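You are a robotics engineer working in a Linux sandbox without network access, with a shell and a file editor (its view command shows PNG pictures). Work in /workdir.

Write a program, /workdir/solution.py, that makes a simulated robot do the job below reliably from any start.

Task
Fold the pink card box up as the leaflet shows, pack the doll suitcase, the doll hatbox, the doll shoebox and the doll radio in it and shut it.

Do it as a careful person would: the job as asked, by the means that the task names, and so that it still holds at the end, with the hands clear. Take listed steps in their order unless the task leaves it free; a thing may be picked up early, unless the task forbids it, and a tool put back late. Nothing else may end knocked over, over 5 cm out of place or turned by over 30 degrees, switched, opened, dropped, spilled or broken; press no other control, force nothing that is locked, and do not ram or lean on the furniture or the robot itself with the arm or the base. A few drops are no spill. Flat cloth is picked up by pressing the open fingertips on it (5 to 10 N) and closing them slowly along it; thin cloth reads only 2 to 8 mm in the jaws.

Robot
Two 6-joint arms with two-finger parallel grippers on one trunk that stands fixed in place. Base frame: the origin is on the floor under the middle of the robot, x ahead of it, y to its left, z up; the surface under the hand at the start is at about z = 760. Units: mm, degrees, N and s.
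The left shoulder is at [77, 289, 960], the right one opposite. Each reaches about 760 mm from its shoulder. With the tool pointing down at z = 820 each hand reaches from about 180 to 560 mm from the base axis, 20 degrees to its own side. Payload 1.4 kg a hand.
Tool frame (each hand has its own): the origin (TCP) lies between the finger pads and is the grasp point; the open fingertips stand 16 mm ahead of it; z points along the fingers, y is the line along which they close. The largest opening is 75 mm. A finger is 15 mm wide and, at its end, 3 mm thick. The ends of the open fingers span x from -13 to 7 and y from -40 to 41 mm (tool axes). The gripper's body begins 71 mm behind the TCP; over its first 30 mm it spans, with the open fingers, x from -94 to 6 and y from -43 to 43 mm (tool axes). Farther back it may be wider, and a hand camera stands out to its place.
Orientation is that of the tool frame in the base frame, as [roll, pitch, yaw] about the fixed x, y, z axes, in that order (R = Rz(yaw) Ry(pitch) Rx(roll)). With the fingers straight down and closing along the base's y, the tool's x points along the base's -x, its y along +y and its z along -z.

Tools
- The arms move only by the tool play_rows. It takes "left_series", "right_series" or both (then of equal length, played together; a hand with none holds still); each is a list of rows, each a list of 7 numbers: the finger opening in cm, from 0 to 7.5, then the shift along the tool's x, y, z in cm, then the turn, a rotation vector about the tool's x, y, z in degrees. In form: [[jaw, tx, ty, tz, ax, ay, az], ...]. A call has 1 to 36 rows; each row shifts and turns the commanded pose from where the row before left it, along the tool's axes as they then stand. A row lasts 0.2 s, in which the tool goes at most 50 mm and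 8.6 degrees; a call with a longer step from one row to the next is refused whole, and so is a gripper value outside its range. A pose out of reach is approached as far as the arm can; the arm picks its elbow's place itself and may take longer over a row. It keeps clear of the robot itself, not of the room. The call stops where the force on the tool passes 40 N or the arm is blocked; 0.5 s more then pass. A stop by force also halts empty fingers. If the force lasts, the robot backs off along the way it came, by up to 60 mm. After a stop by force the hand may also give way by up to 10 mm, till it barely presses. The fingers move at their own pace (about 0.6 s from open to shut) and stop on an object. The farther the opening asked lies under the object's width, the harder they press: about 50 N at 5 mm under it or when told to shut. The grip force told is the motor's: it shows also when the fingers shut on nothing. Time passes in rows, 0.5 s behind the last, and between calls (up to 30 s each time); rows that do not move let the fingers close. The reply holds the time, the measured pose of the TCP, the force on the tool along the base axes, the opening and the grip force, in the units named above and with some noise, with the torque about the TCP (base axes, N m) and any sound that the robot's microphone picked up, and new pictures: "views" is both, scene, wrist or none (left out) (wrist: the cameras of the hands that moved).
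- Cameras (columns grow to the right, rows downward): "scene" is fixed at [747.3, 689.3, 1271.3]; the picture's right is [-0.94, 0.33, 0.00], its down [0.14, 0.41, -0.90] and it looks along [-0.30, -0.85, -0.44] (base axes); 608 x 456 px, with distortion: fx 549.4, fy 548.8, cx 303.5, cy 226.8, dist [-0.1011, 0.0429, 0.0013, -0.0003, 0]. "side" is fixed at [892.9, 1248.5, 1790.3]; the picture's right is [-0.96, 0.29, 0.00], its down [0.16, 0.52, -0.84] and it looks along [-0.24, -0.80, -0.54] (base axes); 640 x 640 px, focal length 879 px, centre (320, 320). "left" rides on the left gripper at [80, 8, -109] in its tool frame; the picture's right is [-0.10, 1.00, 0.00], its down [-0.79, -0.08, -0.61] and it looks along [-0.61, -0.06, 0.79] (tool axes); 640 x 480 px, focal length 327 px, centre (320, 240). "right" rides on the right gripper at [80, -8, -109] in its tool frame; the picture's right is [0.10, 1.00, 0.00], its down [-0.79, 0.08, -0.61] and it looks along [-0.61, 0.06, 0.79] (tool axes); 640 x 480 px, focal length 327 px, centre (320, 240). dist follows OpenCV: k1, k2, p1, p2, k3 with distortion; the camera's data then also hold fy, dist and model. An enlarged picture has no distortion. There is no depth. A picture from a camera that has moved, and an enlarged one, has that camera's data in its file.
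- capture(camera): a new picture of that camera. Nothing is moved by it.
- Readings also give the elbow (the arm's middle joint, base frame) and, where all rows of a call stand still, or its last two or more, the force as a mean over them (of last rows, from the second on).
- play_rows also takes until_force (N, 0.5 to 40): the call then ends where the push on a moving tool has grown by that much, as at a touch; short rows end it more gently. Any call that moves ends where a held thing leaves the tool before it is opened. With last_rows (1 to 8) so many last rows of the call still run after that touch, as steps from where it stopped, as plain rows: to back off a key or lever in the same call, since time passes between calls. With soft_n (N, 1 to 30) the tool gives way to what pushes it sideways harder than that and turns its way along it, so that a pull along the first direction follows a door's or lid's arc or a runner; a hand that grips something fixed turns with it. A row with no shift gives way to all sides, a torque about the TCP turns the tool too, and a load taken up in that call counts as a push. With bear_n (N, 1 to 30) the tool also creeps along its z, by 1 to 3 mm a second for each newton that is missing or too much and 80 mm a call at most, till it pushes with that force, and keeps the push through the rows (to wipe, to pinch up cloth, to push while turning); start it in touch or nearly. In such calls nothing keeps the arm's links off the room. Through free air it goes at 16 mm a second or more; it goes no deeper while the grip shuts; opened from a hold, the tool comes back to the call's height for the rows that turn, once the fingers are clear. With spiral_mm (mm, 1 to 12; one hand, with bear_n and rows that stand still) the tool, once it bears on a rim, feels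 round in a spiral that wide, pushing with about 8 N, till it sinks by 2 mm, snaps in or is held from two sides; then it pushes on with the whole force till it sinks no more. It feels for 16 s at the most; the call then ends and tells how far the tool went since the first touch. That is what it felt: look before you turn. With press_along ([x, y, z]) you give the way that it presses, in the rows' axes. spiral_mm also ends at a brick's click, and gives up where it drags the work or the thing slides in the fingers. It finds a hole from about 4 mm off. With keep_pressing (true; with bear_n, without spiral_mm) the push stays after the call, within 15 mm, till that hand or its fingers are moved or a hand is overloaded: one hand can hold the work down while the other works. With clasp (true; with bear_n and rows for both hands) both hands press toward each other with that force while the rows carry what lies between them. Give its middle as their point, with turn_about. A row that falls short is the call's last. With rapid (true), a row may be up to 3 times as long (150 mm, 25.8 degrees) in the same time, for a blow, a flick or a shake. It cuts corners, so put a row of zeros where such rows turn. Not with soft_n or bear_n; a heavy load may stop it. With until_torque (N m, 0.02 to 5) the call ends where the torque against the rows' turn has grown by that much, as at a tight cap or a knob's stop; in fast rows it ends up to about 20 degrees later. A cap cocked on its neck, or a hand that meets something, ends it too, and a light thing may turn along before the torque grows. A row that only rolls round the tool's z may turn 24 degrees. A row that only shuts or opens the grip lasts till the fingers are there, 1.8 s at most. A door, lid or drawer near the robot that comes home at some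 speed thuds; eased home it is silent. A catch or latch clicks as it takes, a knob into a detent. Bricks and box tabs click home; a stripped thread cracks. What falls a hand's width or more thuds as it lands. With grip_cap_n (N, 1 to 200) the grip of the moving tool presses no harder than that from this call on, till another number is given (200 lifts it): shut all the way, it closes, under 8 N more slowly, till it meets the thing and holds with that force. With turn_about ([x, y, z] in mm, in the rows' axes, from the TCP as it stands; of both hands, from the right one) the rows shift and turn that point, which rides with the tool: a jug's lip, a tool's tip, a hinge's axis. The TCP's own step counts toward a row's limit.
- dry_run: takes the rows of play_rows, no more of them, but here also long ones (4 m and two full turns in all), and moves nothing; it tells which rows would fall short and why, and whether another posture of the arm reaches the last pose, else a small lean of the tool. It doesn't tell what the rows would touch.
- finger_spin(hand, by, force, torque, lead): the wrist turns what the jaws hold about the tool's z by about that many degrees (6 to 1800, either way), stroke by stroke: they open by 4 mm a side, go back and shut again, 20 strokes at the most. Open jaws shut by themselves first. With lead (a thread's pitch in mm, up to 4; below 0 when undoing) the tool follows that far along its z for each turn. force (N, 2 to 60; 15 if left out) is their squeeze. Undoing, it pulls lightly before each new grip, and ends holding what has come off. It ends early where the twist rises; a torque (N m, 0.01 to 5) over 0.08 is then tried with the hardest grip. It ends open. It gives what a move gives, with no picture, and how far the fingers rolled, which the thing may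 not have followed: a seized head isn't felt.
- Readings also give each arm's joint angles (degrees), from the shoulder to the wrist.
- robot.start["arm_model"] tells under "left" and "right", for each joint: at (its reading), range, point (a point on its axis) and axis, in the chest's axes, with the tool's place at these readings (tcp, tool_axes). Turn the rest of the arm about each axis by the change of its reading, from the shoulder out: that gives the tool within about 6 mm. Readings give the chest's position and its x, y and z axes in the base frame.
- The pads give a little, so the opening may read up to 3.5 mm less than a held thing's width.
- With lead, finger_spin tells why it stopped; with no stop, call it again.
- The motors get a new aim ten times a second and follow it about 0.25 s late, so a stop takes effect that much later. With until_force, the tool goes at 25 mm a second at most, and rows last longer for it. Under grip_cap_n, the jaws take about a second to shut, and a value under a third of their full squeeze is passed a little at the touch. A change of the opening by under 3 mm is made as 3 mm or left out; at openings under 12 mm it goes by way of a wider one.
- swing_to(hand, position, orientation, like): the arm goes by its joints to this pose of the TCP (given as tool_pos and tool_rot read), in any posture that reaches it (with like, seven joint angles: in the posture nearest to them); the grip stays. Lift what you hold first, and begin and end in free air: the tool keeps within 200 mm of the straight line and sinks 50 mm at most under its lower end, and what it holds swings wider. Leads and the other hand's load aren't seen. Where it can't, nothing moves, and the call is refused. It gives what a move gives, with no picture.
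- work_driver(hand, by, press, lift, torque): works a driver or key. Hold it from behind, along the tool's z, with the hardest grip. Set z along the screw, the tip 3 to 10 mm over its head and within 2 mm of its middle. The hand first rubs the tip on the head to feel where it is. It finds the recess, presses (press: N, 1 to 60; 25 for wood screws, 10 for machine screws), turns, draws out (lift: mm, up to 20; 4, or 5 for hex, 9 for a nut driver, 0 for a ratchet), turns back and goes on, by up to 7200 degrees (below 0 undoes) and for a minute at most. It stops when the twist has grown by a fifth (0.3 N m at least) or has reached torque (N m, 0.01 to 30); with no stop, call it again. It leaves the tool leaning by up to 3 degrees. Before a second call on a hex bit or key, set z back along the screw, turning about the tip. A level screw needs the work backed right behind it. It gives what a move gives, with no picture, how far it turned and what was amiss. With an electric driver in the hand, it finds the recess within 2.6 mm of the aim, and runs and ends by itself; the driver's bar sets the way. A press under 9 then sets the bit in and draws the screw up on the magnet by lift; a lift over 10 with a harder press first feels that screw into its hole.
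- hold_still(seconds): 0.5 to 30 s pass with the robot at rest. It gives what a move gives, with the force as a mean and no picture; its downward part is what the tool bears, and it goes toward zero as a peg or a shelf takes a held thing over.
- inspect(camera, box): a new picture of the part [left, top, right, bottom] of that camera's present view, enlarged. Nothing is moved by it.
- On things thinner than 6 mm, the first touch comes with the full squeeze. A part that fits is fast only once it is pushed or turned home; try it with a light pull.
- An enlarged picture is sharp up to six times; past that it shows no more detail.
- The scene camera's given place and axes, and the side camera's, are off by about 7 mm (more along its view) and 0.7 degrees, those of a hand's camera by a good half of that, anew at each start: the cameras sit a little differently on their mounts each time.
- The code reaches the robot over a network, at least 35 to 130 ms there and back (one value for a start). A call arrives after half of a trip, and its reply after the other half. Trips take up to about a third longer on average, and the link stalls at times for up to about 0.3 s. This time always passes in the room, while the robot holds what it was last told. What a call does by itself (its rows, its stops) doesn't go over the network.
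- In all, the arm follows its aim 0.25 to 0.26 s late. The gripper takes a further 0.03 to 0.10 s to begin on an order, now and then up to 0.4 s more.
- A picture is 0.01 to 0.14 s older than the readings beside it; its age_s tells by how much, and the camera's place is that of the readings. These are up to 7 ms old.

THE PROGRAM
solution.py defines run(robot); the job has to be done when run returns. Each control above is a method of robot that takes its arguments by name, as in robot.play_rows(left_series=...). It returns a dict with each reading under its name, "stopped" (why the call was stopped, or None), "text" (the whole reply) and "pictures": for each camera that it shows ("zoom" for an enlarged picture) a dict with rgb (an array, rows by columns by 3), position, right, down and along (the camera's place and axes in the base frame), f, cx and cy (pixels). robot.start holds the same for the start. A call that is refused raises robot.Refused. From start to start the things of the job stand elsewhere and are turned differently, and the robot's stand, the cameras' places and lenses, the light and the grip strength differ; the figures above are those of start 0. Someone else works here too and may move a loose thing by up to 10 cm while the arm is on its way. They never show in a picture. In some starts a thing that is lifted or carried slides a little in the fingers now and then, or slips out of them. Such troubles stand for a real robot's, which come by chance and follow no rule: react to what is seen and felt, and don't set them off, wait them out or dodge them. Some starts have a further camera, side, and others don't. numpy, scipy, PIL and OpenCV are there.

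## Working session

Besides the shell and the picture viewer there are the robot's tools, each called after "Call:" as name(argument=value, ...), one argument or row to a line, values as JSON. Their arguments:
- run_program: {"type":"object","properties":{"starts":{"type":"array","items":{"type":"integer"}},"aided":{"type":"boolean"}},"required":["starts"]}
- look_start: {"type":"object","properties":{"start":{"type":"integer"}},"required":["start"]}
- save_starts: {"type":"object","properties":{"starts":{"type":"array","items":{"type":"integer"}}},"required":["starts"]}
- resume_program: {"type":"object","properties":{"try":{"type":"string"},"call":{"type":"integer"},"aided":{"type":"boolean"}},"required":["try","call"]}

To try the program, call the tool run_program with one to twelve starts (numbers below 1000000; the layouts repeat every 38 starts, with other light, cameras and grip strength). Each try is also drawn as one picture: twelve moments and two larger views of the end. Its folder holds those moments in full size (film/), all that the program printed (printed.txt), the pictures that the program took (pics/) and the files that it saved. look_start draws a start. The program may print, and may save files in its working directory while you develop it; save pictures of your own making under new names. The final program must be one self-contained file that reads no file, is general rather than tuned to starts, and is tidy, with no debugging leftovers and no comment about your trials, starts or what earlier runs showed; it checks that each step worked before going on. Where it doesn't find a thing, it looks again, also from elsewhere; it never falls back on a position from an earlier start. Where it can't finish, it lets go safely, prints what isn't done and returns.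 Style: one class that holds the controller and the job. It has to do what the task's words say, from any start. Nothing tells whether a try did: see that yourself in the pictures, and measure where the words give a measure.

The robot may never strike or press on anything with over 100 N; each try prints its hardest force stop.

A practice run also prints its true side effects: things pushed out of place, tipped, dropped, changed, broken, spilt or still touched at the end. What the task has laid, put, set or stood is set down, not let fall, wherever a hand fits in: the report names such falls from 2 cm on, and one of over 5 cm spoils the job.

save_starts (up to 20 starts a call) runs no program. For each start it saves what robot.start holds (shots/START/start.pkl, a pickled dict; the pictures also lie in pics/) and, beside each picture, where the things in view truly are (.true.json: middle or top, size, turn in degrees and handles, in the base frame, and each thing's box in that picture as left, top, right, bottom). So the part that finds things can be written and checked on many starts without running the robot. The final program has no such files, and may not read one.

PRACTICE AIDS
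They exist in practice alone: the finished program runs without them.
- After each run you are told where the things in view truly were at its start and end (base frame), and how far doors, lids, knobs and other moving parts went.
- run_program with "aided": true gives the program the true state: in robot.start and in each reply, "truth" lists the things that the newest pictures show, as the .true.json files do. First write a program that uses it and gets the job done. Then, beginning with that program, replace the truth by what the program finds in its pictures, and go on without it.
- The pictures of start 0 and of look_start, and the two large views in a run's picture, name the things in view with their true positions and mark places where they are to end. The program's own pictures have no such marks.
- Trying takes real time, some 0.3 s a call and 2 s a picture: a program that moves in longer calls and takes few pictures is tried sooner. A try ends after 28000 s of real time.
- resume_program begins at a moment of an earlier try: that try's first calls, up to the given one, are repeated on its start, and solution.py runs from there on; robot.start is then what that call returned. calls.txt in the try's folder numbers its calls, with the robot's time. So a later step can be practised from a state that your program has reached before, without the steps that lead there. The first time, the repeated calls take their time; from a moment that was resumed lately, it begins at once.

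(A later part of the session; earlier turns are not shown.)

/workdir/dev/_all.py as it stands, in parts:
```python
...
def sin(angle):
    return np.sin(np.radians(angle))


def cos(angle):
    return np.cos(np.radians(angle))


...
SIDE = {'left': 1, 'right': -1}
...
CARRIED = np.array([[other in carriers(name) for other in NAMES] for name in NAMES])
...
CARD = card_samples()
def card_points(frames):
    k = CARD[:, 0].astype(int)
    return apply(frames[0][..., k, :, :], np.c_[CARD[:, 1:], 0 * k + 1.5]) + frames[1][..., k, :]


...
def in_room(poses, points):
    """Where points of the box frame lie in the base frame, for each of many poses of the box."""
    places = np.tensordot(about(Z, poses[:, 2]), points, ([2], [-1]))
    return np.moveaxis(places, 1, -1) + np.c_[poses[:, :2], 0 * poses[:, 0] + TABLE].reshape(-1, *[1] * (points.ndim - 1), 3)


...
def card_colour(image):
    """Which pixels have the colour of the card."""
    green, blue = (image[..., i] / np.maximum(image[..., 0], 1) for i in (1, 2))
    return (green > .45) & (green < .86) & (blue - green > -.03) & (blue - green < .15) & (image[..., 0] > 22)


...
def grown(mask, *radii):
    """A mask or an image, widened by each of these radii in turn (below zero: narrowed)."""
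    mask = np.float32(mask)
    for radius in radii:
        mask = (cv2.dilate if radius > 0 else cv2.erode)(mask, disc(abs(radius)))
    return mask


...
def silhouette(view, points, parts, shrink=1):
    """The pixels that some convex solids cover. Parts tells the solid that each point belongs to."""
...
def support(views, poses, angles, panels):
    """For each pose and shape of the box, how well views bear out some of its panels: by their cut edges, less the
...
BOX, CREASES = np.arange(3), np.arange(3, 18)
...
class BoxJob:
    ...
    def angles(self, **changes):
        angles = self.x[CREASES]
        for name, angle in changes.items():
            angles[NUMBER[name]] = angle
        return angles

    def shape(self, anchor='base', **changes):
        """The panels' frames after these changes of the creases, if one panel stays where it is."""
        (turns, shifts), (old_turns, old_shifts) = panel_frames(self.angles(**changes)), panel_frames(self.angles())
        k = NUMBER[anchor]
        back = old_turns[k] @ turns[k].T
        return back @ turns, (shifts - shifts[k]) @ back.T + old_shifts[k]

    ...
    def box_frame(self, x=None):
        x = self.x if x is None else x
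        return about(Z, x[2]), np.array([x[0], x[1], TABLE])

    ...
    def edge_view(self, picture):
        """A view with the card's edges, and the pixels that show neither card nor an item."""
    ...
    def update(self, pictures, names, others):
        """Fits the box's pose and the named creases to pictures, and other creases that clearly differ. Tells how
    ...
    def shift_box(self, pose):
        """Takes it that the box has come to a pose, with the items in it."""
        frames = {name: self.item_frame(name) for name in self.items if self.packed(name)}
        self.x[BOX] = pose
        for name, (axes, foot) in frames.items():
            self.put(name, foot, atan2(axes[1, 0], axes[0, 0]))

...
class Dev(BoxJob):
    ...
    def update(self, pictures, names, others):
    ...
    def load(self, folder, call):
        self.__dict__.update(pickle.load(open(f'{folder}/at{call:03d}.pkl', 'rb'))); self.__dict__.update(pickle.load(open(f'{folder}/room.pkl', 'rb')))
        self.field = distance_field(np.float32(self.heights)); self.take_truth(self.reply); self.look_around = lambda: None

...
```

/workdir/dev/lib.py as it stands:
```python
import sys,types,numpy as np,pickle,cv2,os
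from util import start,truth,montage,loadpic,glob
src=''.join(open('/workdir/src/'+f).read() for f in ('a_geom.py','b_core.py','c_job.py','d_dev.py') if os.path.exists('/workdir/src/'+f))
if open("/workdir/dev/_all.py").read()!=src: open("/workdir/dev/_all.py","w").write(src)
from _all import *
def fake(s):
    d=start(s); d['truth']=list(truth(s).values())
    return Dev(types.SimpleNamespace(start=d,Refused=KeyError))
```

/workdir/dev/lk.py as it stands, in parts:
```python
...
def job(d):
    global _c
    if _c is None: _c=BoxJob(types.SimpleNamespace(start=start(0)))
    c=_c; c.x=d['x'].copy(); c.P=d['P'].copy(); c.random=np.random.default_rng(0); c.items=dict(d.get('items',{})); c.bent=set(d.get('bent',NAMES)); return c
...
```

```bash
cd /workdir/runs && for d in 076_start4 077_start6 077_start8 077_start3 076_start1 076_start33 077_start9 077_start7; do echo $d $(ls $d/look*.pkl | wc -l) $(ls $d/look*.pkl | tail -1); done; cat ../dev/lk.py; sed -n 505,553p ../src/a_geom.py; grep -n "LEASTF\|BLUR\|FLOOR\|GAIN" ../src/*.py | grep -v "^../src/e" | cut -c1-170
```

```text
076_start4 93 076_start4/look093.pkl
077_start6 108 077_start6/look108.pkl
077_start8 72 077_start8/look099.pkl
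077_start3 94 077_start3/look100.pkl
076_start1 131 076_start1/look131.pkl
076_start33 71 076_start33/look071.pkl
077_start9 72 077_start9/look072.pkl
077_start7 72 077_start7/look074.pkl
from lib import *
import sys
def folder(run,s): return glob.glob(f'/workdir/runs/{run}*_start{s}')[0]
def load(path):
    d=pickle.load(open(path,'rb'))
    for p in d['pics']:
        p['rgb']=cv2.imdecode(p['rgb'],1); p['image']=np.float32(cv2.GaussianBlur(p['rgb'].astype(np.float32),(0,0),.6)/d['white'][p['name']])
    return d
_c=None
def job(d):
    global _c
    if _c is None: _c=BoxJob(types.SimpleNamespace(start=start(0)))
    c=_c; c.x=d['x'].copy(); c.P=d['P'].copy(); c.random=np.random.default_rng(0); c.items=dict(d.get('items',{})); c.bent=set(d.get('bent',NAMES)); return c
def overlay(c,p,x=None,z=1.3):
    x=c.x if x is None else x
    im=cv2.resize(p['rgb'],None,fx=z,fy=z,interpolation=cv2.INTER_CUBIC); axes,eye=c.camera(p,x); fr=panel_frames(x[CREASES])
    def px(P):
        s=(P-eye)@axes; return np.int32(((project(p,s)+.5)*z-.5)*8),s[...,2]>20
    for k,n in enumerate(NAMES):
        o=PANELS[n][3]; o=np.concatenate([np.linspace(a,b,int(np.linalg.norm(b-a)/4)+2) for a,b in zip(o,np.roll(o,-1,0))])
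        P=np.c_[o,0*o[:,0]+1.5]@fr[0][k].T+fr[1][k]; u,ok=px(P); ok&=~card_between(fr,eye,P,np.full(len(P),k),.98)
        for a in u[ok]: cv2.circle(im,a.tolist(),6,(0,255,0),-1,cv2.LINE_AA,3)
    for h in SIDE:
        pl,t=c.tool(h,p['joints'][h],x)
        for side in (1,-1):
            F=finger_points(side,p['openings'][h])@t.T+pl; u,ok=px(F)
            if ok.all():
                for j in (0,3): cv2.polylines(im,[np.ascontiguousarray(u[:,j])],False,(255,255,0),1,cv2.LINE_AA,3)
    return im
if __name__=='__main__':
    d=load(f'{folder(sys.argv[1],sys.argv[2])}/look{int(sys.argv[3]):03d}.pkl'); c=job(d)
    if len(sys.argv)>4: c.x[CREASES]=d['true']
    print(d['who'],d['names'],'true',d['true'].round(),'sd',np.sqrt(np.diag(c.P))[[0,1,2]].round(2))
    for h in SIDE: print(h,c.x[ARM[h]].round(1))
    montage([cv2.resize(overlay(c,p,z=720/p['rgb'].shape[1]),(720,540)) for p in d['pics']],2,'/workdir/m1.png')
    pixels = pixels.astype(np.float32)
    return cv2.remap(image, pixels[..., 0], pixels[..., 1], cv2.INTER_LINEAR, borderMode=cv2.BORDER_REPLICATE)


def edge_pixels(picture, axes, eye, frames, rows, free):
    """Where rows of the card's cut edges show in a picture: their points in the flat blank, their pixels, the ways
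    along and out of the card there, and whether they can be seen. Camera (box frame) and frames may be stacks."""
    def pixel(places):
        return project(picture, (places - eye[..., None, :]) @ axes)

    k = rows[:, 0].astype(int)
    turns, flat = frames[0][..., k, :, :], np.c_[rows[:, 1:3], 0 * k + 1.5]
    middles, normals, outward = apply(turns, flat) + frames[1][..., k, :], turns[..., 2], apply(turns[..., :2], rows[:, 3:5])
    facing = (normals * unit(eye[..., None, :] - middles)).sum(-1)
    lift = 1.5 * np.sign(facing)[..., None]
    points = middles + lift * normals
    at = pixel(points)
    along = unit(pixel(points + np.cross(normals, outward)) - at)
    across = along[..., ::-1] * [1, -1]
    across *= np.sign((across * (pixel(points + outward) - at)).sum(-1, keepdims=True))
    cut = ((pixel(middles - lift * normals) - at) * across).sum(-1)
    seen = (abs(facing) > .2) & (((points - eye[..., None, :]) @ axes)[..., 2] > 30)
    seen &= (at > 3).all(-1) & (at < np.array(free.shape[::-1]) - 4).all(-1)
    seen[seen] = free[at[seen, 1].astype(int), at[seen, 0].astype(int)]
    seen &= ~card_between(frames, eye, points - 2 * outward, k) & ~card_between(frames, eye, points, k)
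    outline = ~card_between(frames, eye, points + 2.5 * outward, k, 9)
    seen &= np.choose(rows[:, 5].astype(int), [outline & (cut < 0), outline | (cut > 1.5), True])
    return flat + lift * Z, at, along, across, seen


def card_edges(image, slack):
    """For twelve directions, how clearly the card's colour ends in that direction within some pixels of each pixel."""
    pink = cv2.GaussianBlur(np.clip((image[..., 0] - image[..., 1]) / (image[..., 0] + 8), 0, .5), (0, 0), BLUR)
    slopes = np.stack([cv2.Sobel(pink, -1, *order) for order in ((1, 0), (0, 1))], -1)
    slopes *= (grown(card_colour(image), -1, 4) / np.maximum(grown(pink, 3), .15))[..., None]
    falls = [-slopes @ np.float32([cos(a), sin(a)]) - .7 * abs(slopes @ np.float32([-sin(a), cos(a)])) for a in range(0, 360, 30)]
    return np.array([cv2.GaussianBlur(grown(np.clip(GAIN * (fall - FLOOR), 0, 1), slack), (0, 0), .6 * slack) for fall in falls])


LEASTF = .35
BLUR, FLOOR, GAIN, BASE, VETO, STRONG, WEAK, HSL, FSL = .8, .2, 3, .4, .5, 7, 2, 3, 1.6


def edge_strength(edges, pixels, across):
    """How clearly the card's colour ends at pixels, in the directions given across its edge."""
    column, row = np.moveaxis(np.clip(pixels + .5, 0, np.array(edges.shape[:0:-1]) - 1).astype(int), -1, 0)
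    return edges[np.round(atan2(across[..., 1], across[..., 0]) / 30).astype(int) % 12, row, column]


../src/a_geom.py:537:    pink = cv2.GaussianBlur(np.clip((image[..., 0] - image[..., 1]) / (image[..., 0] + 8), 0, .5), (0, 0), BLUR)
../src/a_geom.py:541:    return np.array([cv2.GaussianBlur(grown(np.clip(GAIN * (fall - FLOOR), 0, 1), slack), (0, 0), .6 * slack) for fall in falls])
../src/a_geom.py:544:LEASTF = .35
../src/a_geom.py:545:BLUR, FLOOR, GAIN, BASE, VETO, STRONG, WEAK, HSL, FSL = .8, .2, 3, .4, .5, 7, 2, 3, 1.6
../src/b_core.py:383:        if marks is None or score < (.52 if guesses else LEASTF) * len(marks['sought']):
```

```bash
cd /workdir/dev && python lk.py 076 4 81 | head -1 && cp /workdir/m1.png /workdir/m2.png && python lk.py 077 6 75 | head -1 && python - <<'E'
from PIL import Image
a,b=Image.open('/workdir/m2.png'),Image.open('/workdir/m1.png')
print(a.size,b.size)
E
```

```text
['shut_lid', 'advance'] ['back', 'lid'] true [  0.  90.  80.  99.  88.  93.  87.  91.  90.  92.  94.  91.  90.  92. 101.] sd [1.9 1.9 0.1]
['carry', 'advance'] [] true [ 0. 90. 80. 99. 34. -0. 54. 92. 90. 92. 96. 92. 90. 92. 90.] sd [2.  2.  0.1]
(1440, 1080) (1440, 1080)
```

View /workdir/m2.png

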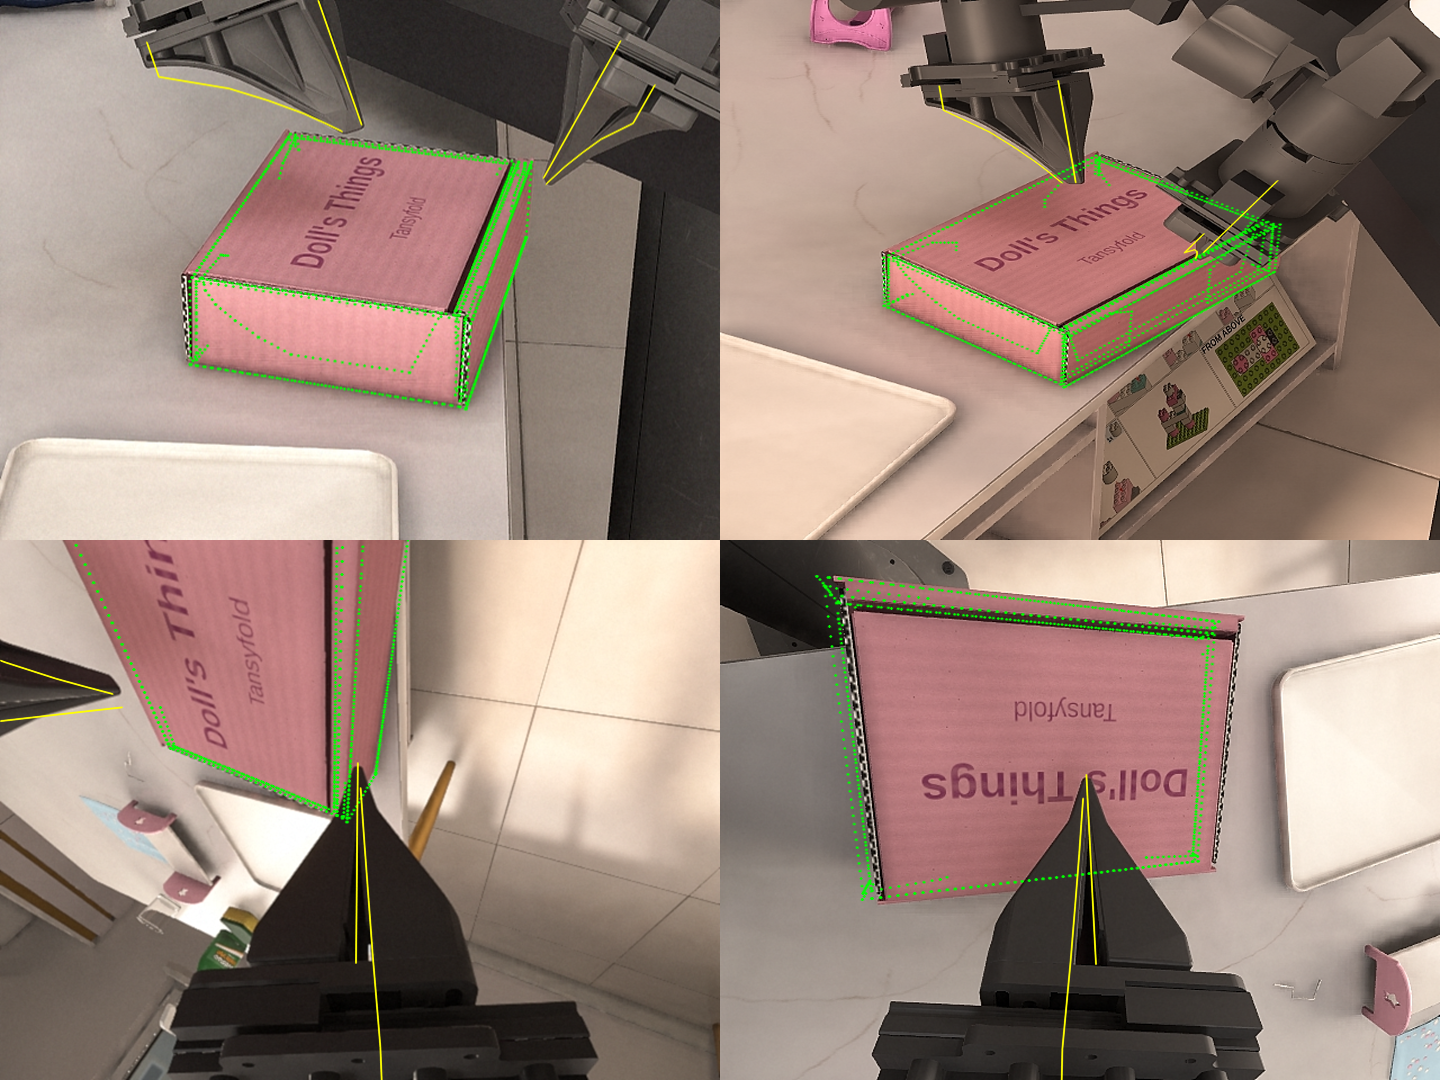

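View /workdir/m1.png

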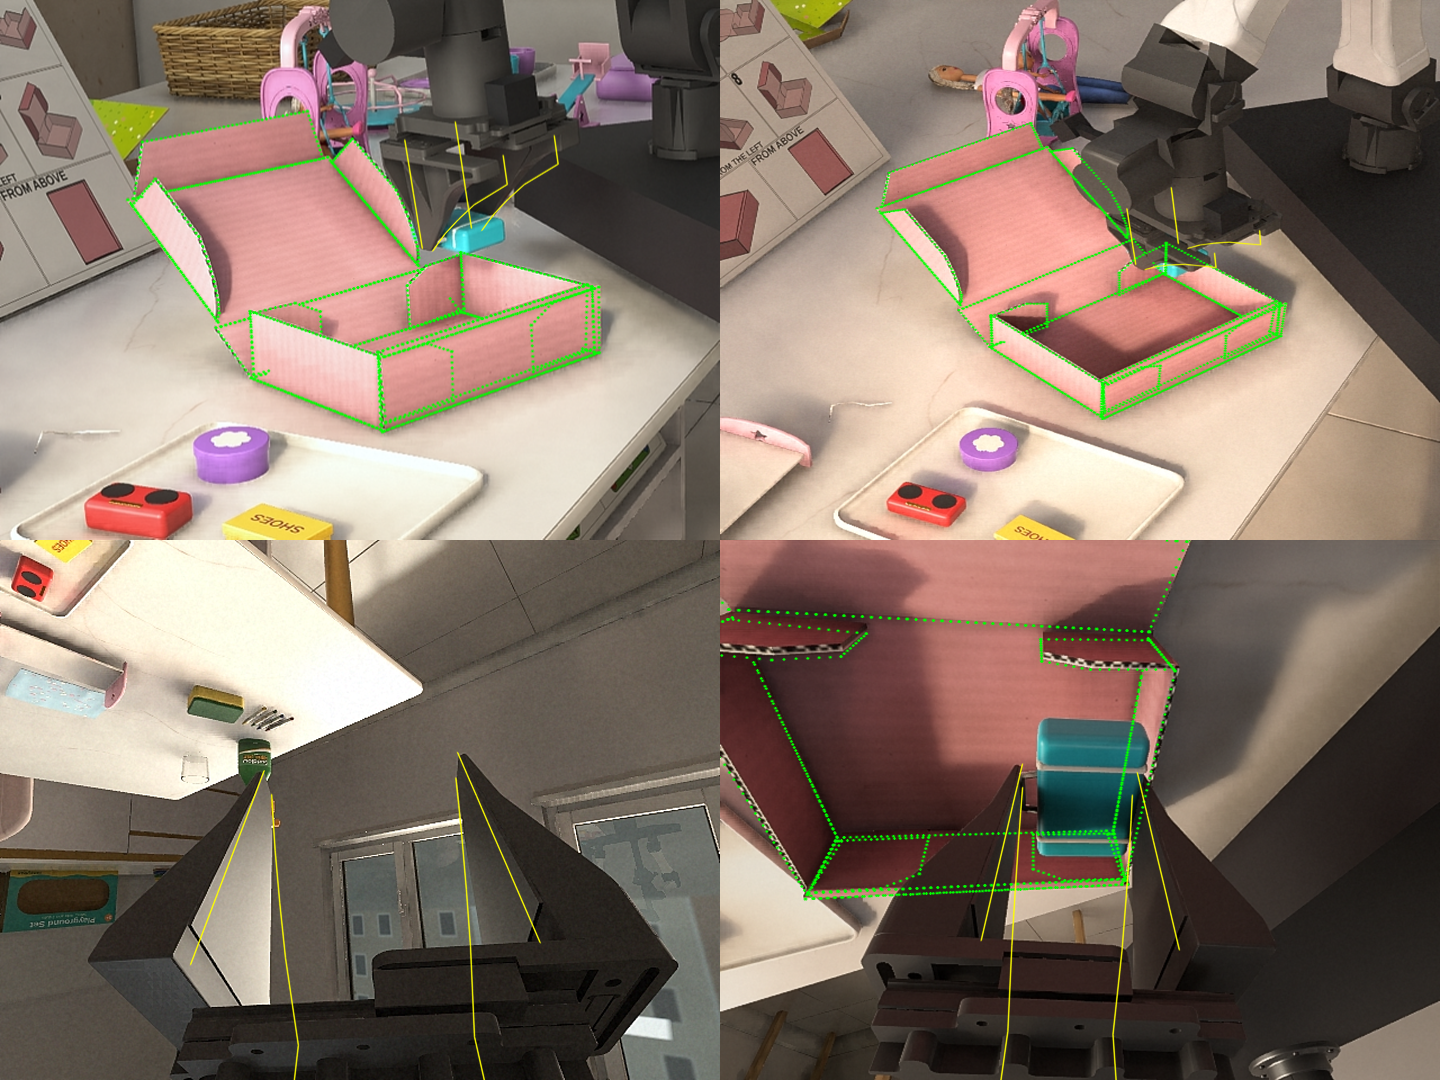

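```bash
cd /workdir/dev && cat upd2.py; sed -n 137,169p ../src/b_core.py; sed -n 348,388p ../src/b_core.py; grep -n "^def card_colour" -A10 ../src/a_geom.py;  grep -n "^def cover" -A16 ../src/a_geom.py; grep -n "^def weighed" -A16 ../src/a_geom.py; grep -n "^def lookup" -A12 ../src/a_geom.py; grep -n "^def grown" -A10 ../src/a_geom.py; grep -n "^def silhouette" -A14 ../src/a_geom.py
```

```text
"""upd2.py [K=V ...] : run the real update through recorded looks (new format)"""
import os; os.environ['OMP_NUM_THREADS']=os.environ['OPENBLAS_NUM_THREADS']='1'
from lk import *
import _all,time
from multiprocessing import Pool
cv2.setNumThreads(1)
for a in sys.argv[1:]:
    if '=' in a: k,v=a.split('='); setattr(_all,k,eval(v))
RUNS=getattr(_all,'RUNS','076').split(); wrap=lambda v:(v+180)%360-180
def one(f):
    out=[]; off=None
    for path in sorted(glob.glob(f+'/look*.pkl'))[:getattr(_all,'MOST',75)]:
        d=load(path); c=job(d); c.clicks=d['clicks']; c.hold=None
        if d['tb'] is None: continue
        if off is None: off=d['x'][BOX]-d['tb']
        if int(path[-7:-4])<getattr(_all,'LEAST',0) or len(d['pics'])>8: continue
        if 'side' not in sys.argv: d['pics']=[p for p in d['pics'] if p['name']!='side']
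        prior=c.x.copy(); t=time.time(); q,db=c.update(d['pics'],d['names'],d['others'])
        out.append(dict(f=f.split('/')[-1],n=int(path[-7:-4]),who=d['who'][0],names=d['names'],true=d['true'],prior=prior[CREASES],est=c.x[CREASES].copy(),box=wrap(c.x[BOX]-d['tb']-off),box0=wrap(prior[BOX]-d['tb']-off),
                        margins=c.margins,db=db,q=q,t=time.time()-t,sd=np.sqrt(np.diag(c.P))[CREASES],clicks=c.clicks))
    return out
if __name__=='__main__':
    F=[f for r in RUNS for f in sorted(glob.glob(f'/workdir/runs/{r}*' if '_' in r else f'/workdir/runs/{r}_start*'))]
    with Pool(2) as p: R=sum(p.map(one,F,1),[])
    pickle.dump(R,open('/tmp/upd.pkl','wb'))
    def shoot(self, name, box=None):
        if box is None:
            return self.develop(name, self.robot.capture(camera=name)['pictures'][name])
        return self.develop(name, self.robot.inspect(camera=name, box=[int(v) for v in box])['pictures']['zoom'])

    def develop(self, name, picture):
        image = cv2.GaussianBlur(picture['rgb'].astype(np.float32), (0, 0), .6)
        if name not in self.white:
            self.white[name] = white_of(image)
        return dict(picture, name=name, image=np.float32(image / self.white[name]), told=told_camera(picture),
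                    joints={hand: self.reading(hand) for hand in SIDE},
                    openings={hand: self.opening(hand) for hand in SIDE})

    def arm_mask(self, picture, x):
        """The pixels that the arms may cover."""
        axes, eye = self.camera(picture, x)
        mask = np.zeros(picture['rgb'].shape[:2], np.uint8)
        for hand in SIDE:
            q, opening = picture['joints'][hand], picture['openings'][hand]
            place, tool = self.tool(hand, q, x)
            own = hand == picture['name']
            for side in (1, -1):
                seen = (finger_points(side, opening) @ tool.T + place - eye) @ axes
                for piece in np.concatenate([seen[:-1], seen[1:]], 1):
                    if piece[:, 2].min() > 10:
                        cv2.fillConvexPoly(mask, cv2.convexHull(np.int32(project(picture, piece))), 1)
            centres, radii = self.arm_balls(hand, q, opening)
            for centre, radius in zip((centres - eye) @ axes, radii):
                if radius > 0 and centre[2] > 2 * radius and not (own and radius > 15):
                    cv2.circle(mask, np.int32(project(picture, centre)).tolist(),
                               int(1.3 * radius * picture['f'] / centre[2]), 1, -1)
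        return cv2.dilate(mask, np.ones((9, 9), np.uint8))

    def fit(self, picture, x, reaches, mask):
        """Fits the estimate to a picture, beginning at x. Gives a score, the estimate, its information and the marks."""
        known = np.linalg.inv(self.P)
        for reach in reaches:
            marks = self.edge_marks(picture, x, reach, mask)
            if marks is None or len(marks['panel']) < 8:
                return -np.inf, x, known, None
            misses, J = self.edge_misses(picture, x, marks)
            for scale in np.maximum(.6, reach / np.array([3, 5, 7, 9])):
                weight = .25 / (1 + (misses / scale) ** 2) ** 2 / scale ** 2
                information = known + J.T * weight @ J
                step = -np.linalg.solve(information, J.T @ (weight * misses) + known @ (x - self.x))
                x, misses = x + step, misses + J @ step
        marks['misses'] = misses
        return np.exp(-misses ** 2).sum() - (x - self.x) @ known @ (x - self.x), x, information, marks

    def guesses(self, picture, mask, count):
        """Those of many draws from the estimate's spread that put the card's edges nearest to a picture's."""
        turns, shifts = frames = self.shape()
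        flat, _, _, across, seen = edge_pixels(picture, *self.camera(picture, self.x), frames, EDGES, mask == 0)
        k, edges = EDGES[seen, 0].astype(int), card_edges(picture['image'], 6) * (mask == 0)
        points = apply(turns[k], flat[seen]) + shifts[k]
        draws = self.random.multivariate_normal(self.x, 1.5 * self.P, 400)
        axes, eyes = map(np.array, zip(*(self.camera(picture, x) for x in draws)))
        scores = edge_strength(edges, project(picture, (points - eyes[:, None]) @ axes), across[seen]).sum(1)
        return list(draws[np.argsort(-scores)[:count]])

    def study(self, picture, guesses=0):
        """Takes a picture's edges into the estimate if enough of them fit, and tells how many did."""
        self.forget(PLAY, PLAY_SPREAD)
        self.x[PLAY] = 0
        mask = self.arm_mask(picture, self.x)
        starts = [self.x] + (self.guesses(picture, mask, guesses) if guesses else [])
        reaches = (16, 10, 6, 3, 3) if guesses else (10, 6, 3, 3)
        score, x, information, marks = max((self.fit(picture, x, reaches, mask) for x in starts), key=lambda fit: fit[0])
        if marks is None or score < (.52 if guesses else LEASTF) * len(marks['sought']):
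            return 0
        self.shift_box(x[BOX])
        self.x, self.P = x, np.linalg.inv(information)
        return score

431:def card_colour(image):
432-    """Which pixels have the colour of the card."""
433-    green, blue = (image[..., i] / np.maximum(image[..., 0], 1) for i in (1, 2))
434-    return (green > .45) & (green < .86) & (blue - green > -.03) & (blue - green < .15) & (image[..., 0] > 22)
435-
436-
437-def tint(image, hue, card):
438-    """How strong the colour is in the pixels of about this hue. Where the card shows, a red has to be stronger than its pink."""
439-    hues, strength, light = np.moveaxis(cv2.cvtColor(image, cv2.COLOR_RGB2HSV), -1, 0)
440-    return strength * (abs((hues - hue + 180) % 360 - 180) < 17) * (strength > np.where(card * (hue < 20), .55, .2)) * (light > 35)
441-
480:def cover(views, points, parts):
481-    return sum(view.weights[silhouette(view, points, parts, view.shrink)].sum() for view in views)
482-
483-
484-def matches(views, masks):
485-    """For each cell of the ground, the share of the views that show it in their masks, a little above the table."""
486-    seen, matching = np.moveaxis(sum(lookup(view, np.dstack([view.free, view.free & mask]), GROUND + 10 * Z)
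487-                                     for view, mask in zip(views, masks)), -1, 0)
488-    return matching / (seen + .5)
489-
490-
491-def climb(score, start, steps, halvings):
492-    """The best score near a start, and where it is found."""
493-    value, place, steps = score(start), start, np.diag(steps)
494-    for _ in range(halvings + 1):
495-        old = None
496-        while old != value:
472:def weighed(view, votes, place, shrink):
473-    """A view in which each pixel's vote weighs as much as its area at a place."""
474-    size = np.array(view.free.shape[::-1]) // shrink
475-    weights = np.float32(votes * view.free)[:size[1] * shrink, :size[0] * shrink]
476-    area = (shrink * np.linalg.norm(view.eye - place) / view.picture['f']) ** 2
477-    return varied(view, shrink=shrink, weights=area * cv2.resize(weights, size.tolist(), interpolation=cv2.INTER_AREA))
478-
479-
480-def cover(views, points, parts):
481-    return sum(view.weights[silhouette(view, points, parts, view.shrink)].sum() for view in views)
482-
483-
484-def matches(views, masks):
485-    """For each cell of the ground, the share of the views that show it in their masks, a little above the table."""
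486-    seen, matching = np.moveaxis(sum(lookup(view, np.dstack([view.free, view.free & mask]), GROUND + 10 * Z)
487-                                     for view, mask in zip(views, masks)), -1, 0)
488-    return matching / (seen + .5)
455:def lookup(view, image, points):
456-    """An image of a view's size, sampled where a grid of points of the base frame shows. Zero out of sight."""
457-    seen = (points - view.eye) @ view.axes
458-    pixels = np.where(seen[..., 2:] > 40, project(view.picture, seen), -9)
459-    return sample(cv2.copyMakeBorder(np.float32(image), 1, 1, 1, 1, cv2.BORDER_CONSTANT), pixels + 1)
460-
461-
462-def silhouette(view, points, parts, shrink=1):
463-    """The pixels that some convex solids cover. Parts tells the solid that each point belongs to."""
464-    seen = (points - view.eye) @ view.axes
465-    pixels = np.int32(np.clip((project(view.picture, seen) + .5) / shrink - .5, -2000, 2000) * 16)
466-    mask = np.zeros(np.array(view.free.shape) // shrink, np.uint8)
467-    for part in np.unique(parts[seen[:, 2] > 15]):
447:def grown(mask, *radii):
448-    """A mask or an image, widened by each of these radii in turn (below zero: narrowed)."""
449-    mask = np.float32(mask)
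450-    for radius in radii:
451-        mask = (cv2.dilate if radius > 0 else cv2.erode)(mask, disc(abs(radius)))
452-    return mask
453-
454-
455-def lookup(view, image, points):
456-    """An image of a view's size, sampled where a grid of points of the base frame shows. Zero out of sight."""
457-    seen = (points - view.eye) @ view.axes
462:def silhouette(view, points, parts, shrink=1):
463-    """The pixels that some convex solids cover. Parts tells the solid that each point belongs to."""
464-    seen = (points - view.eye) @ view.axes
465-    pixels = np.int32(np.clip((project(view.picture, seen) + .5) / shrink - .5, -2000, 2000) * 16)
466-    mask = np.zeros(np.array(view.free.shape) // shrink, np.uint8)
467-    for part in np.unique(parts[seen[:, 2] > 15]):
468-        cv2.fillConvexPoly(mask, cv2.convexHull(pixels[(parts == part) & (seen[:, 2] > 15)]), 1, shift=4)
469-    return mask > 0
470-
471-
472-def weighed(view, votes, place, shrink):
473-    """A view in which each pixel's vote weighs as much as its area at a place."""
474-    size = np.array(view.free.shape[::-1]) // shrink
475-    weights = np.float32(votes * view.free)[:size[1] * shrink, :size[0] * shrink]
476-    area = (shrink * np.linalg.norm(view.eye - place) / view.picture['f']) ** 2
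```

```bash
cd /workdir/dev && cat > qe.py <<'E'
import os; os.environ['OMP_NUM_THREADS']=os.environ['OPENBLAS_NUM_THREADS']='1'
from lk import *
import _all,time
from multiprocessing import Pool
cv2.setNumThreads(1)
wrap=lambda v:(v+180)%360-180
def metrics(c,pics):
    views=[c.edge_view(p) for p in pics]; out=[]
    for v in views:
        s,n=support([v],c.x[None,BOX],c.angles()[None],CARRIED[:,0]|True)
        M=silhouette(v,in_room(c.x[None,BOX],card_points(c.shape()))[0],CARD[:,0]); card=grown(card_colour(v.image),v.slack,-v.slack)>0
        dist=np.linalg.norm(v.eye-c.box_frame()[1]); mm=v.picture['f']/dist
        D=cv2.distanceTransform(np.uint8(~M),cv2.DIST_L2,3)/mm; Din=cv2.distanceTransform(np.uint8(M),cv2.DIST_L2,3)/mm
        F=v.free
        out.append([v.picture['name'] in SIDE,s[0],n[0],(M&F).sum()/mm**2,((Din>4)&F&~card).sum()/mm**2,((Din>4)&F&(v.bare>0)).sum()/mm**2,((D>4)&(D<25)&F&card).sum()/mm**2,((D>4)&(D<60)&F&card).sum()/mm**2,((D>4)&(D<25)&F).sum()/mm**2,((Din>4)&(Din<25)&F).sum()/mm**2,((Din>4)&(Din<25)&F&~card).sum()/mm**2])
    return np.array(out,float)
def one(f):
    out=[]; off=None; rng=np.random.default_rng(1)
    for k,path in enumerate(sorted(glob.glob(f+'/look*.pkl'))):
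        if off is not None and k%4: continue
        try: d=load(path)
        except Exception: continue
        if d['tb'] is None or len(d['pics'])>5: continue
        if off is None: off=d['x'][BOX]-d['tb']
        d['pics']=[p for p in d['pics'] if p['name']!='side']
        for kind in ('true','moved'):
            c=job(d); c.clicks=d['clicks']; c.hold=None
            if abs(wrap(c.x[BOX]-d['tb']-off)).max()>5: c.shift_box(d['tb']+off)
            c.x[CREASES]=d['true']
            if kind=='moved':
                a=rng.uniform(0,360); c.shift_box(c.x[BOX]+[*(rng.uniform(25,100)*np.array([cos(a),sin(a)])),rng.normal()*8])
            q,_=c.update(d['pics'],[],[])
            out.append(dict(f=f.split('/')[-1],n=int(path[-7:-4]),kind=kind,box=wrap(c.x[BOX]-d['tb']-off),q=q,m=metrics(c,d['pics']),true=d['true']))
    return out
if __name__=='__main__':
    F=[f for r in ('076','077') for f in sorted(glob.glob(f'/workdir/runs/{r}_start*'))]
    with Pool(2) as p: R=sum(p.map(one,F,1),[])
    pickle.dump(R,open('/tmp/qe.pkl','wb'))
E
time python qe.py
```

```text
real	5m29.234s
user	10m15.595s
sys	0m3.081s
```

```bash
cd /workdir/dev && cat > qa.py <<'E'
import pickle,numpy as np
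R=pickle.load(open('/tmp/qe.pkl','rb'))
def feats(r):
    m=r['m']; t=m.sum(0); fx=m[m[:,0]==0].sum(0)
    # 1 s 2 n 3 area 4 notcard 5 bare 6 out25 7 out60 8 ring out 9 ring in 10 notcard in ring
    return dict(q=r['q'],qa=t[1]/(t[2]+20),qmax=max(v[1]/(v[2]+30) for v in m),nc=-t[4]/t[3],bare=-t[5]/t[3],o25=-t[6]/t[3],iou=-(t[4]+t[6])/t[3],iou60=-(t[4]+t[7])/t[3],
                ring=1-t[10]/t[9]-t[6]/t[8], ringf=1-fx[10]/(fx[9]+1)-fx[6]/(fx[8]+1))
good=[r for r in R if np.hypot(*r['box'][:2])<6 and abs(r['box'][2])<2.5]; bad=[r for r in R if np.hypot(*r['box'][:2])>12 or abs(r['box'][2])>6]
print(len(R),len(good),len(bad),'moved recovered',sum(r['kind']=='moved' for r in good),'/',sum(r['kind']=='moved' for r in R), 'true->bad',sum(r['kind']=='true' for r in bad))
for k in feats(R[0]):
    g=np.array([feats(r)[k] for r in good]); b=np.array([feats(r)[k] for r in bad])
    print(k.ljust(6),'good',np.percentile(g,[0,1,5,25,50]).round(2),'bad',np.percentile(b,[50,75,90,100]).round(2))
for r in sorted(good,key=lambda r:feats(r)['ring'])[:8]: print('G',r['f'],r['n'],r['kind'],{k:round(v,2) for k,v in feats(r).items() if k in('q','ring','ringf','iou')})
for r in sorted(bad,key=lambda r:-feats(r)['ring'])[:8]: print('B',r['f'],r['n'],r['kind'],r['box'].round(),{k:round(v,2) for k,v in feats(r).items() if k in('q','ring','ringf','iou')})
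E
python qa.py | sed 's/np.float64//g'
```

```text
438 418 2 moved recovered 208 / 219 true->bad 0
q      good [-0.08  0.16  0.22  0.38  0.46] bad [-0.32 -0.28 -0.25 -0.24]
qa     good [0.06 0.16 0.23 0.38 0.47] bad [-0.29 -0.26 -0.24 -0.23]
qmax   good [0.16 0.21 0.26 0.43 0.47] bad [-0.11 -0.07 -0.05 -0.04]
nc     good [-0.23 -0.2  -0.1  -0.02 -0.01] bad [-0.09 -0.07 -0.05 -0.05]
bare   good [-0.19 -0.14 -0.08 -0.01 -0.  ] bad [-0.06 -0.04 -0.03 -0.02]
o25    good [-0.06 -0.05 -0.04 -0.01 -0.01] bad [-0.09 -0.08 -0.07 -0.07]
iou    good [-0.27 -0.24 -0.11 -0.04 -0.02] bad [-0.17 -0.14 -0.13 -0.12]
iou60  good [-0.34 -0.25 -0.13 -0.07 -0.04] bad [-0.21 -0.18 -0.16 -0.15]
ring   good [0.54 0.7  0.82 0.91 0.96] bad [0.46 0.46 0.47 0.47]
ringf  good [0.34 0.5  0.87 0.94 0.99] bad [0.64 0.7  0.74 0.77]
G 076_start1 69 true {'q': (0.05), 'iou': (-0.27), 'ring': (0.54), 'ringf': (0.98)}
G 077_start8 87 true {'q': (0.26), 'iou': (-0.27), 'ring': (0.67), 'ringf': (0.35)}
G 077_start8 79 true {'q': (0.3), 'iou': (-0.26), 'ring': (0.69), 'ringf': (0.34)}
G 077_start8 87 moved {'q': (0.22), 'iou': (-0.27), 'ring': (0.69), 'ringf': (0.34)}
G 077_start8 79 moved {'q': (0.27), 'iou': (-0.26), 'ring': (0.7), 'ringf': (0.35)}
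G 076_start4 29 moved {'q': (0.16), 'iou': (-0.12), 'ring': (0.7), 'ringf': (1.0)}
G 076_start4 29 true {'q': (0.16), 'iou': (-0.12), 'ring': (0.7), 'ringf': (1.0)}
G 077_start8 60 moved {'q': (0.15), 'iou': (-0.13), 'ring': (0.73), 'ringf': (0.5)}
B 076_start1 69 moved [ -3. -37.   3.] {'q': (-0.4), 'iou': (-0.23), 'ring': (0.47), 'ringf': (0.77)}
B 077_start8 45 moved [-34.   7. -13.] {'q': (-0.24), 'iou': (-0.12), 'ring': (0.45), 'ringf': (0.51)}
```

```bash
cd /workdir/dev && python lg.py 077 0 0 200 | cut -c1-210 | tail -42
```

```text
118 l lift_edge tip [-136 -4 10] err [0 1 -1] F [-12 1 -3] w 61 sideL=8
120 l lift_edge tip [-134 -4 15] err [-1 1 -3] F [-12 1 -2] w 61 sideL=16
122 l lift_edge tip [-48 -6 26] err [82 -1 1] F [3 4 -1] w 60 sideL=7
124 l lift_edge tip [-156 -3 54] err [-2 2 4] F [1 -2 0] w 60
 look 2 n3 q46 off [-1 -1 0] sideL:7/7
 STEP sideL
 chose left q [42 66 48 40 82 -3] lean 24 at [-121 -30 19] hold (([60, -1, 19]), 17) 2s
 look 3 n3 q47 off [-1 -1 0]
134 r pin tip [59 1 1] err [0 -4 -1] F [6 0 24] w 0
136 l fold_flat tip [-146 -31 0] err [-2 -1 1] F [-1 2 4] w 60
138 l fold_flat tip [-82 -30 29] err [6 0 -4] F [-3 3 2] w 30 sideL=127 rearL=1
140 l squash tip [-68 -30 25] err [7 -1 -3] F [-2 4 9] w 30 sideL=137 earL=-5 rearL=-5
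142 l squash tip [-64 -32 20] err [6 -2 -3] F [-5 1 13] w 31 sideL=143 earL=-17 rearL=-17
144 l squash tip [-62 -36 12] err [5 -4 -6] F [-3 3 21] w 30 sideL=148 earL=-32 rearL=-32
146 l squash tip [-56 -40 -2] err [8 -4 -14] F [-4 0 26] w 30 sideL=161 earL=-79 rearL=-79
148 l squash tip [-56 -39 -3] err [7 0 -2] F [-4 3 31] w 30
150 l fold_flat tip [-137 -28 72] err [-1 1 4] F [0 -7 -1] w 30 sideL=90 earL=-42 rearL=-42
 look 4 n3 q54 off [0 0 0] sideL:88/90
 STEP sideR ajar
 chose left q [45 54 75 5 87 0] lean 43 at [-98 3 35] hold (([116, -25, 19]), 27) 3s
155 r unpin tip [57 2 36] err [-2 -2 0] F [-1 -1 0] w 0
 look 5 n4 q53 off [0 0 0]
165 r lead tip [112 -27 11] err [-1 -3 -1] F [0 0 2] w 0
 miss [1 3 1]
167 r lead tip [112 -23 12] err [-2 -1 0] F [0 -1 2] w 0
 miss [1 -2 0]
169 r pin tip [117 -26 1] err [3 -4 -1] F [4 0 27] w 0
171 l take tip [-100 13 27] err [-3 0 3] F [-1 -5 0] w 36
174 l tip tip [-25 10 156] err [-5 -3 -2] F [-3 -4 -2] w 2 front=3 back=13 sideR=43 sideL=91 box [391 -208 -136]
176 l tip tip [-102 11 28] err [-5 -2 4] F [-1 -3 1] w 2 front=1 back=-0 sideR=-0 sideL=88 box [411 -189 -136]
179 l let_go tip [-101 -22 51] err [-3 -4 -6] F [0 5 -1] w 36
181 r unpin tip [111 -22 37] err [-3 0 2] F [0 1 -2] w 0 sideR=8
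 look 6 n4 q53 off [-1 -1 0] sideR:7/8
 STEP sideR
 chose right q [-3 22 130 26 85 43] lean 8 at [122 -5 19] hold (([-50, -30, 20]), 24) 1s
 !! 189 ['stopped in row 15 (left hand): the held thing left the tool; the commanded pose is now the measured one']
TROUBLE the left arm was stopped: stopped in row 15 (left hand): the held thing left the tool; the commanded pose is now the measured one
191 l withdraw tip [-56 -18 57] err [0 0 0] F [-1 0 -1] w 0 back=2 sideR=10 sideL=92 earR=1 box [492 -189 -103]
193 l withdraw tip [-57 -28 143] err [-1 1 4] F [0 -1 0] w 0
195 r withdraw tip [125 -9 33] err [0 0 0] F [0 0 -1] w 60
198 r withdraw tip [127 -6 118] err [0 1 0] F [-1 -1 -1] w 75
 look 7 n4 q-5 off [3 -3 -2] sideR:-1/10 wingR:-6/0 sideL:120/92 earL:2/-42 rearL:1/-42 wingL:29/0
```

```bash
cd /workdir/runs && for d in 076_start1 076_start2 076_start25 076_start33 076_start4 076_start5 077_start3 077_start6 077_start7 077_start8 077_start9; do echo -n "$d: "; grep -E "STEP|TROUBLE|slide from" $d/log.txt | sed -e 's/ *STEP //' -e 's/ *slide from.*/SLIDE/' -e 's/TROUBLE/!/' | cut -c1-34 | uniq -c | awk '{n=$1; $1=""; printf "%s%s;", $0, (n>1? "*" n : "")}'; echo; done | cut -c1-700
```

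```text
076_start1:  sideL ajar; sideL; sideR ajar; sideR*3; SLIDE; sideR; rearL; rearR; earR*3; SLIDE; earL; earR; front ajar; front wall; wingL ajar; wingL; wingR ajar; wingL; wingR; flap ajar; wingL; wingR; flap ajar; wingL; wingR; flap ajar; SLIDE; wingL; wingR; flap ajar; flap; back*3; SLIDE; back*3; SLIDE; back; suitcase; hatbox; shoebox; radio; lid*3; SLIDE; lid; ! the box doesn't look as it shoul; lid; ! the box doesn't look as it shoul; lid*3; SLIDE; lid*3; SLIDE; ! the box doesn't look as it shoul; lid*3; SLIDE; lid; ! the box doesn't look as it shoul; suitcase*3; ! the box has no place where the a; lid; ! the box doesn't look as it shoul; lid*2; ! the box doesn't look as it shoul; lid*3; 
076_start2:  sideL ajar; sideR ajar; sideR; sideL ajar*2; sideL*3; SLIDE; sideL*2; rearL; rearR; earL; earR; ! the right arm would fall short:; earR; ! the right arm would fall short:; earR; ! the right arm would fall short:; earR; ! the right arm would fall short:; earR; ! the right arm would fall short:; earR; ! the right arm would fall short:; earR; ! the right arm would fall short:; earR; ! the right arm would fall short:; earR; ! the right arm would fall short:; earR; ! the right arm would fall short:; earR; ! the right arm would fall short:;
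076_start25:  sideL ajar; sideL; sideR ajar; sideR; rearL; rearR; earL; earR; front ajar; front wall; wingL ajar; wingR ajar; flap ajar; wingL ajar; wingR ajar; flap ajar; wingL ajar; wingR ajar; flap ajar; SLIDE; wingL ajar; wingL; wingR ajar; flap ajar; flap; wingR ajar*3; SLIDE; wingR ajar; wingR; back; suitcase; hatbox; shoebox; radio; lid;
076_start33:  sideL ajar; sideL; sideR ajar; sideR; rearL; rearR; earR*3; SLIDE; earL; earR; ! the right arm was stopped: stopp; earL; front ajar; front wall; wingL ajar; wingR ajar; wingR; wingL ajar; flap ajar; wingR; wingL ajar; flap ajar; wingL ajar; flap ajar; wingL ajar; flap ajar; SLIDE; wingL ajar; wingL; flap ajar; flap; wingL; back*3; SLIDE; back*2; suitcase; hatbox; ! the hatbox has moved; hatbox; shoebox; ! the shoebox has moved; shoebox; ! the shoebox has moved; shoebox; ! the fingers missed the shoebox; shoebox; ! the fingers missed the shoebox; shoebox; ! the fingers missed the shoebox; shoebox; radio; lid*3; SLIDE; lid; ! the box doesn't look as it shoul;
076_start4:  sideL ajar; sideL; sideR ajar; sideR*2; rearL; rearR; earL; earR; ! the box has moved; earR; ! the box has moved; rearL; earR; rearL; front ajar; front wall; wingL ajar; wingL; wingR ajar; wingL; wingR; flap ajar; wingL; wingR; flap ajar; wingL; wingR; flap ajar; SLIDE; wingL; wingR; flap ajar; flap*2; wingL; ! the box doesn't look as it shoul; wingL; back*3; ! the box has no place where the a; back*3; ! the box has no place where the a; back*3; SLIDE; back*3; SLIDE; back*3; SLIDE; back*3; ! the box has no place where the a; back; suitcase; hatbox; shoebox; radio; lid; ! the box isn't to be made out;
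076_start5:  sideL ajar; sideL; sideR ajar; sideL; sideR; rearL; rearR; earL; earR*2; front ajar; front wall; wingL ajar; wingL; wingR ajar; flap ajar; wingL; wingR ajar; flap ajar; wingL; wingR ajar; flap ajar; SLIDE; wingL; wingR ajar; wingR; flap ajar; flap; back*3; SLIDE; back; suitcase; hatbox; shoebox; radio; ! the radio has moved; radio; ! the radio has moved; radio; ! the radio has moved; radio; ! the radio has moved; radio; ! the radio has moved; radio; ! the radio has moved; radio; ! the radio has moved; radio; ! the radio has moved; radio; ! the radio has moved; radio; ! the radio has moved; radio; ! the radio has moved; radio; ! the radio has moved; radio; ! the radio has moved; 
077_start3:  sideL ajar; sideL; sideR ajar; sideR; rearL; rearR; rearL; earL; rearL; earR; rearL*3; SLIDE; rearL; front ajar; front wall*3; SLIDE; front wall; wingL ajar; wingR ajar; wingR; wingL ajar; flap ajar; wingR; wingL ajar; flap ajar; wingR; wingL ajar; flap ajar; SLIDE; wingR; wingL ajar; wingL; wingR; flap ajar; flap; back*3; SLIDE; back; suitcase; hatbox; shoebox; radio; lid*2; ! the lid doesn't go between the w; lid; ! the lid doesn't go between the w; lid; ! the lid doesn't go between the w; lid; ! the lid doesn't go between the w; lid; ! the lid doesn't go between the w; lid; ! the box isn't as it was; lid; ! the box isn't as it was; lid; ! the lid doesn't go between the w; lid
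077_start6:  sideL ajar; sideR ajar; sideL ajar; sideR ajar; sideL ajar; sideR ajar; sideL ajar; sideR ajar; sideL ajar; sideL; sideR ajar; sideL; sideR ajar; sideL; sideR ajar*3; SLIDE; sideR ajar; sideR; rearL; rearR; earL; earR; front ajar*3; SLIDE; front ajar; front wall; wingL ajar; wingR ajar; wingR; wingL ajar; flap ajar; wingR; wingL ajar; flap ajar; wingR; wingL ajar; flap ajar; SLIDE; wingR; wingL ajar; wingL; flap ajar; flap*3; SLIDE; flap; back*3; SLIDE; back*3; ! the box has no place where the a; back*3; ! the box has no place where the a; back*3; SLIDE; back*3; SLIDE; back*3; SLIDE; back; suitcase; ! the box isn't as it was; suitcase; ! the box isn't as it was; suitcase; ! the 
077_start7:  sideL ajar; sideL; sideR ajar*3; SLIDE; sideR ajar; sideR; rearL; rearR; earL; earR; rearL; earR; rearL; earR*3; SLIDE; earR; front ajar; front wall; wingL ajar; wingR ajar; wingR; wingL ajar; flap ajar; wingR; wingL ajar; flap ajar; wingR; wingL ajar; flap ajar; SLIDE; wingR; wingL ajar; wingL; flap ajar; wingL; flap; wingL; back*3; SLIDE; back; suitcase; hatbox; shoebox; ! the fingers missed the shoebox; shoebox; radio; lid*3; ! the box has no place where the a; lid*3; ! the box has no place where the a; lid*3; ! the box has no place where the a; lid*3; ! the box has no place where the a; lid*3; SLIDE; lid*3; ! the box isn't to be made out;
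077_start8:  sideL ajar; ! the left arm was stopped: stoppe; sideL ajar; sideR ajar; sideL ajar; sideL; sideR ajar; sideL; sideR ajar*3; SLIDE; sideR ajar; sideR; rearL; rearR; earL; earR; front ajar*3; SLIDE; front ajar; front wall; wingL ajar; wingR ajar; wingR; wingL ajar; flap ajar; wingR; wingL ajar; flap ajar; wingR; wingL ajar; flap ajar; SLIDE; wingR; wingL ajar; wingL; flap ajar; wingL; flap; wingL*3; SLIDE; wingL; back*3; SLIDE; back; suitcase; hatbox; shoebox; radio; suitcase; lid*3; SLIDE; ! the box isn't to be made out; lid; ! the box isn't to be made out;
077_start9:  sideL ajar; sideL; sideR ajar*3; SLIDE; sideR ajar; sideR; rearL; rearR; earL; earR; rearL; earR; rearL; earR; ! the box isn't as it was; earR; front ajar; front wall; wingL ajar; wingR ajar; wingR; wingL; flap ajar; wingL; flap ajar; wingL; flap ajar; SLIDE; wingL ajar; wingL; flap ajar; flap; back*3; SLIDE; back*2; suitcase; hatbox; shoebox; radio; suitcase; lid*3; SLIDE; lid*3;
```

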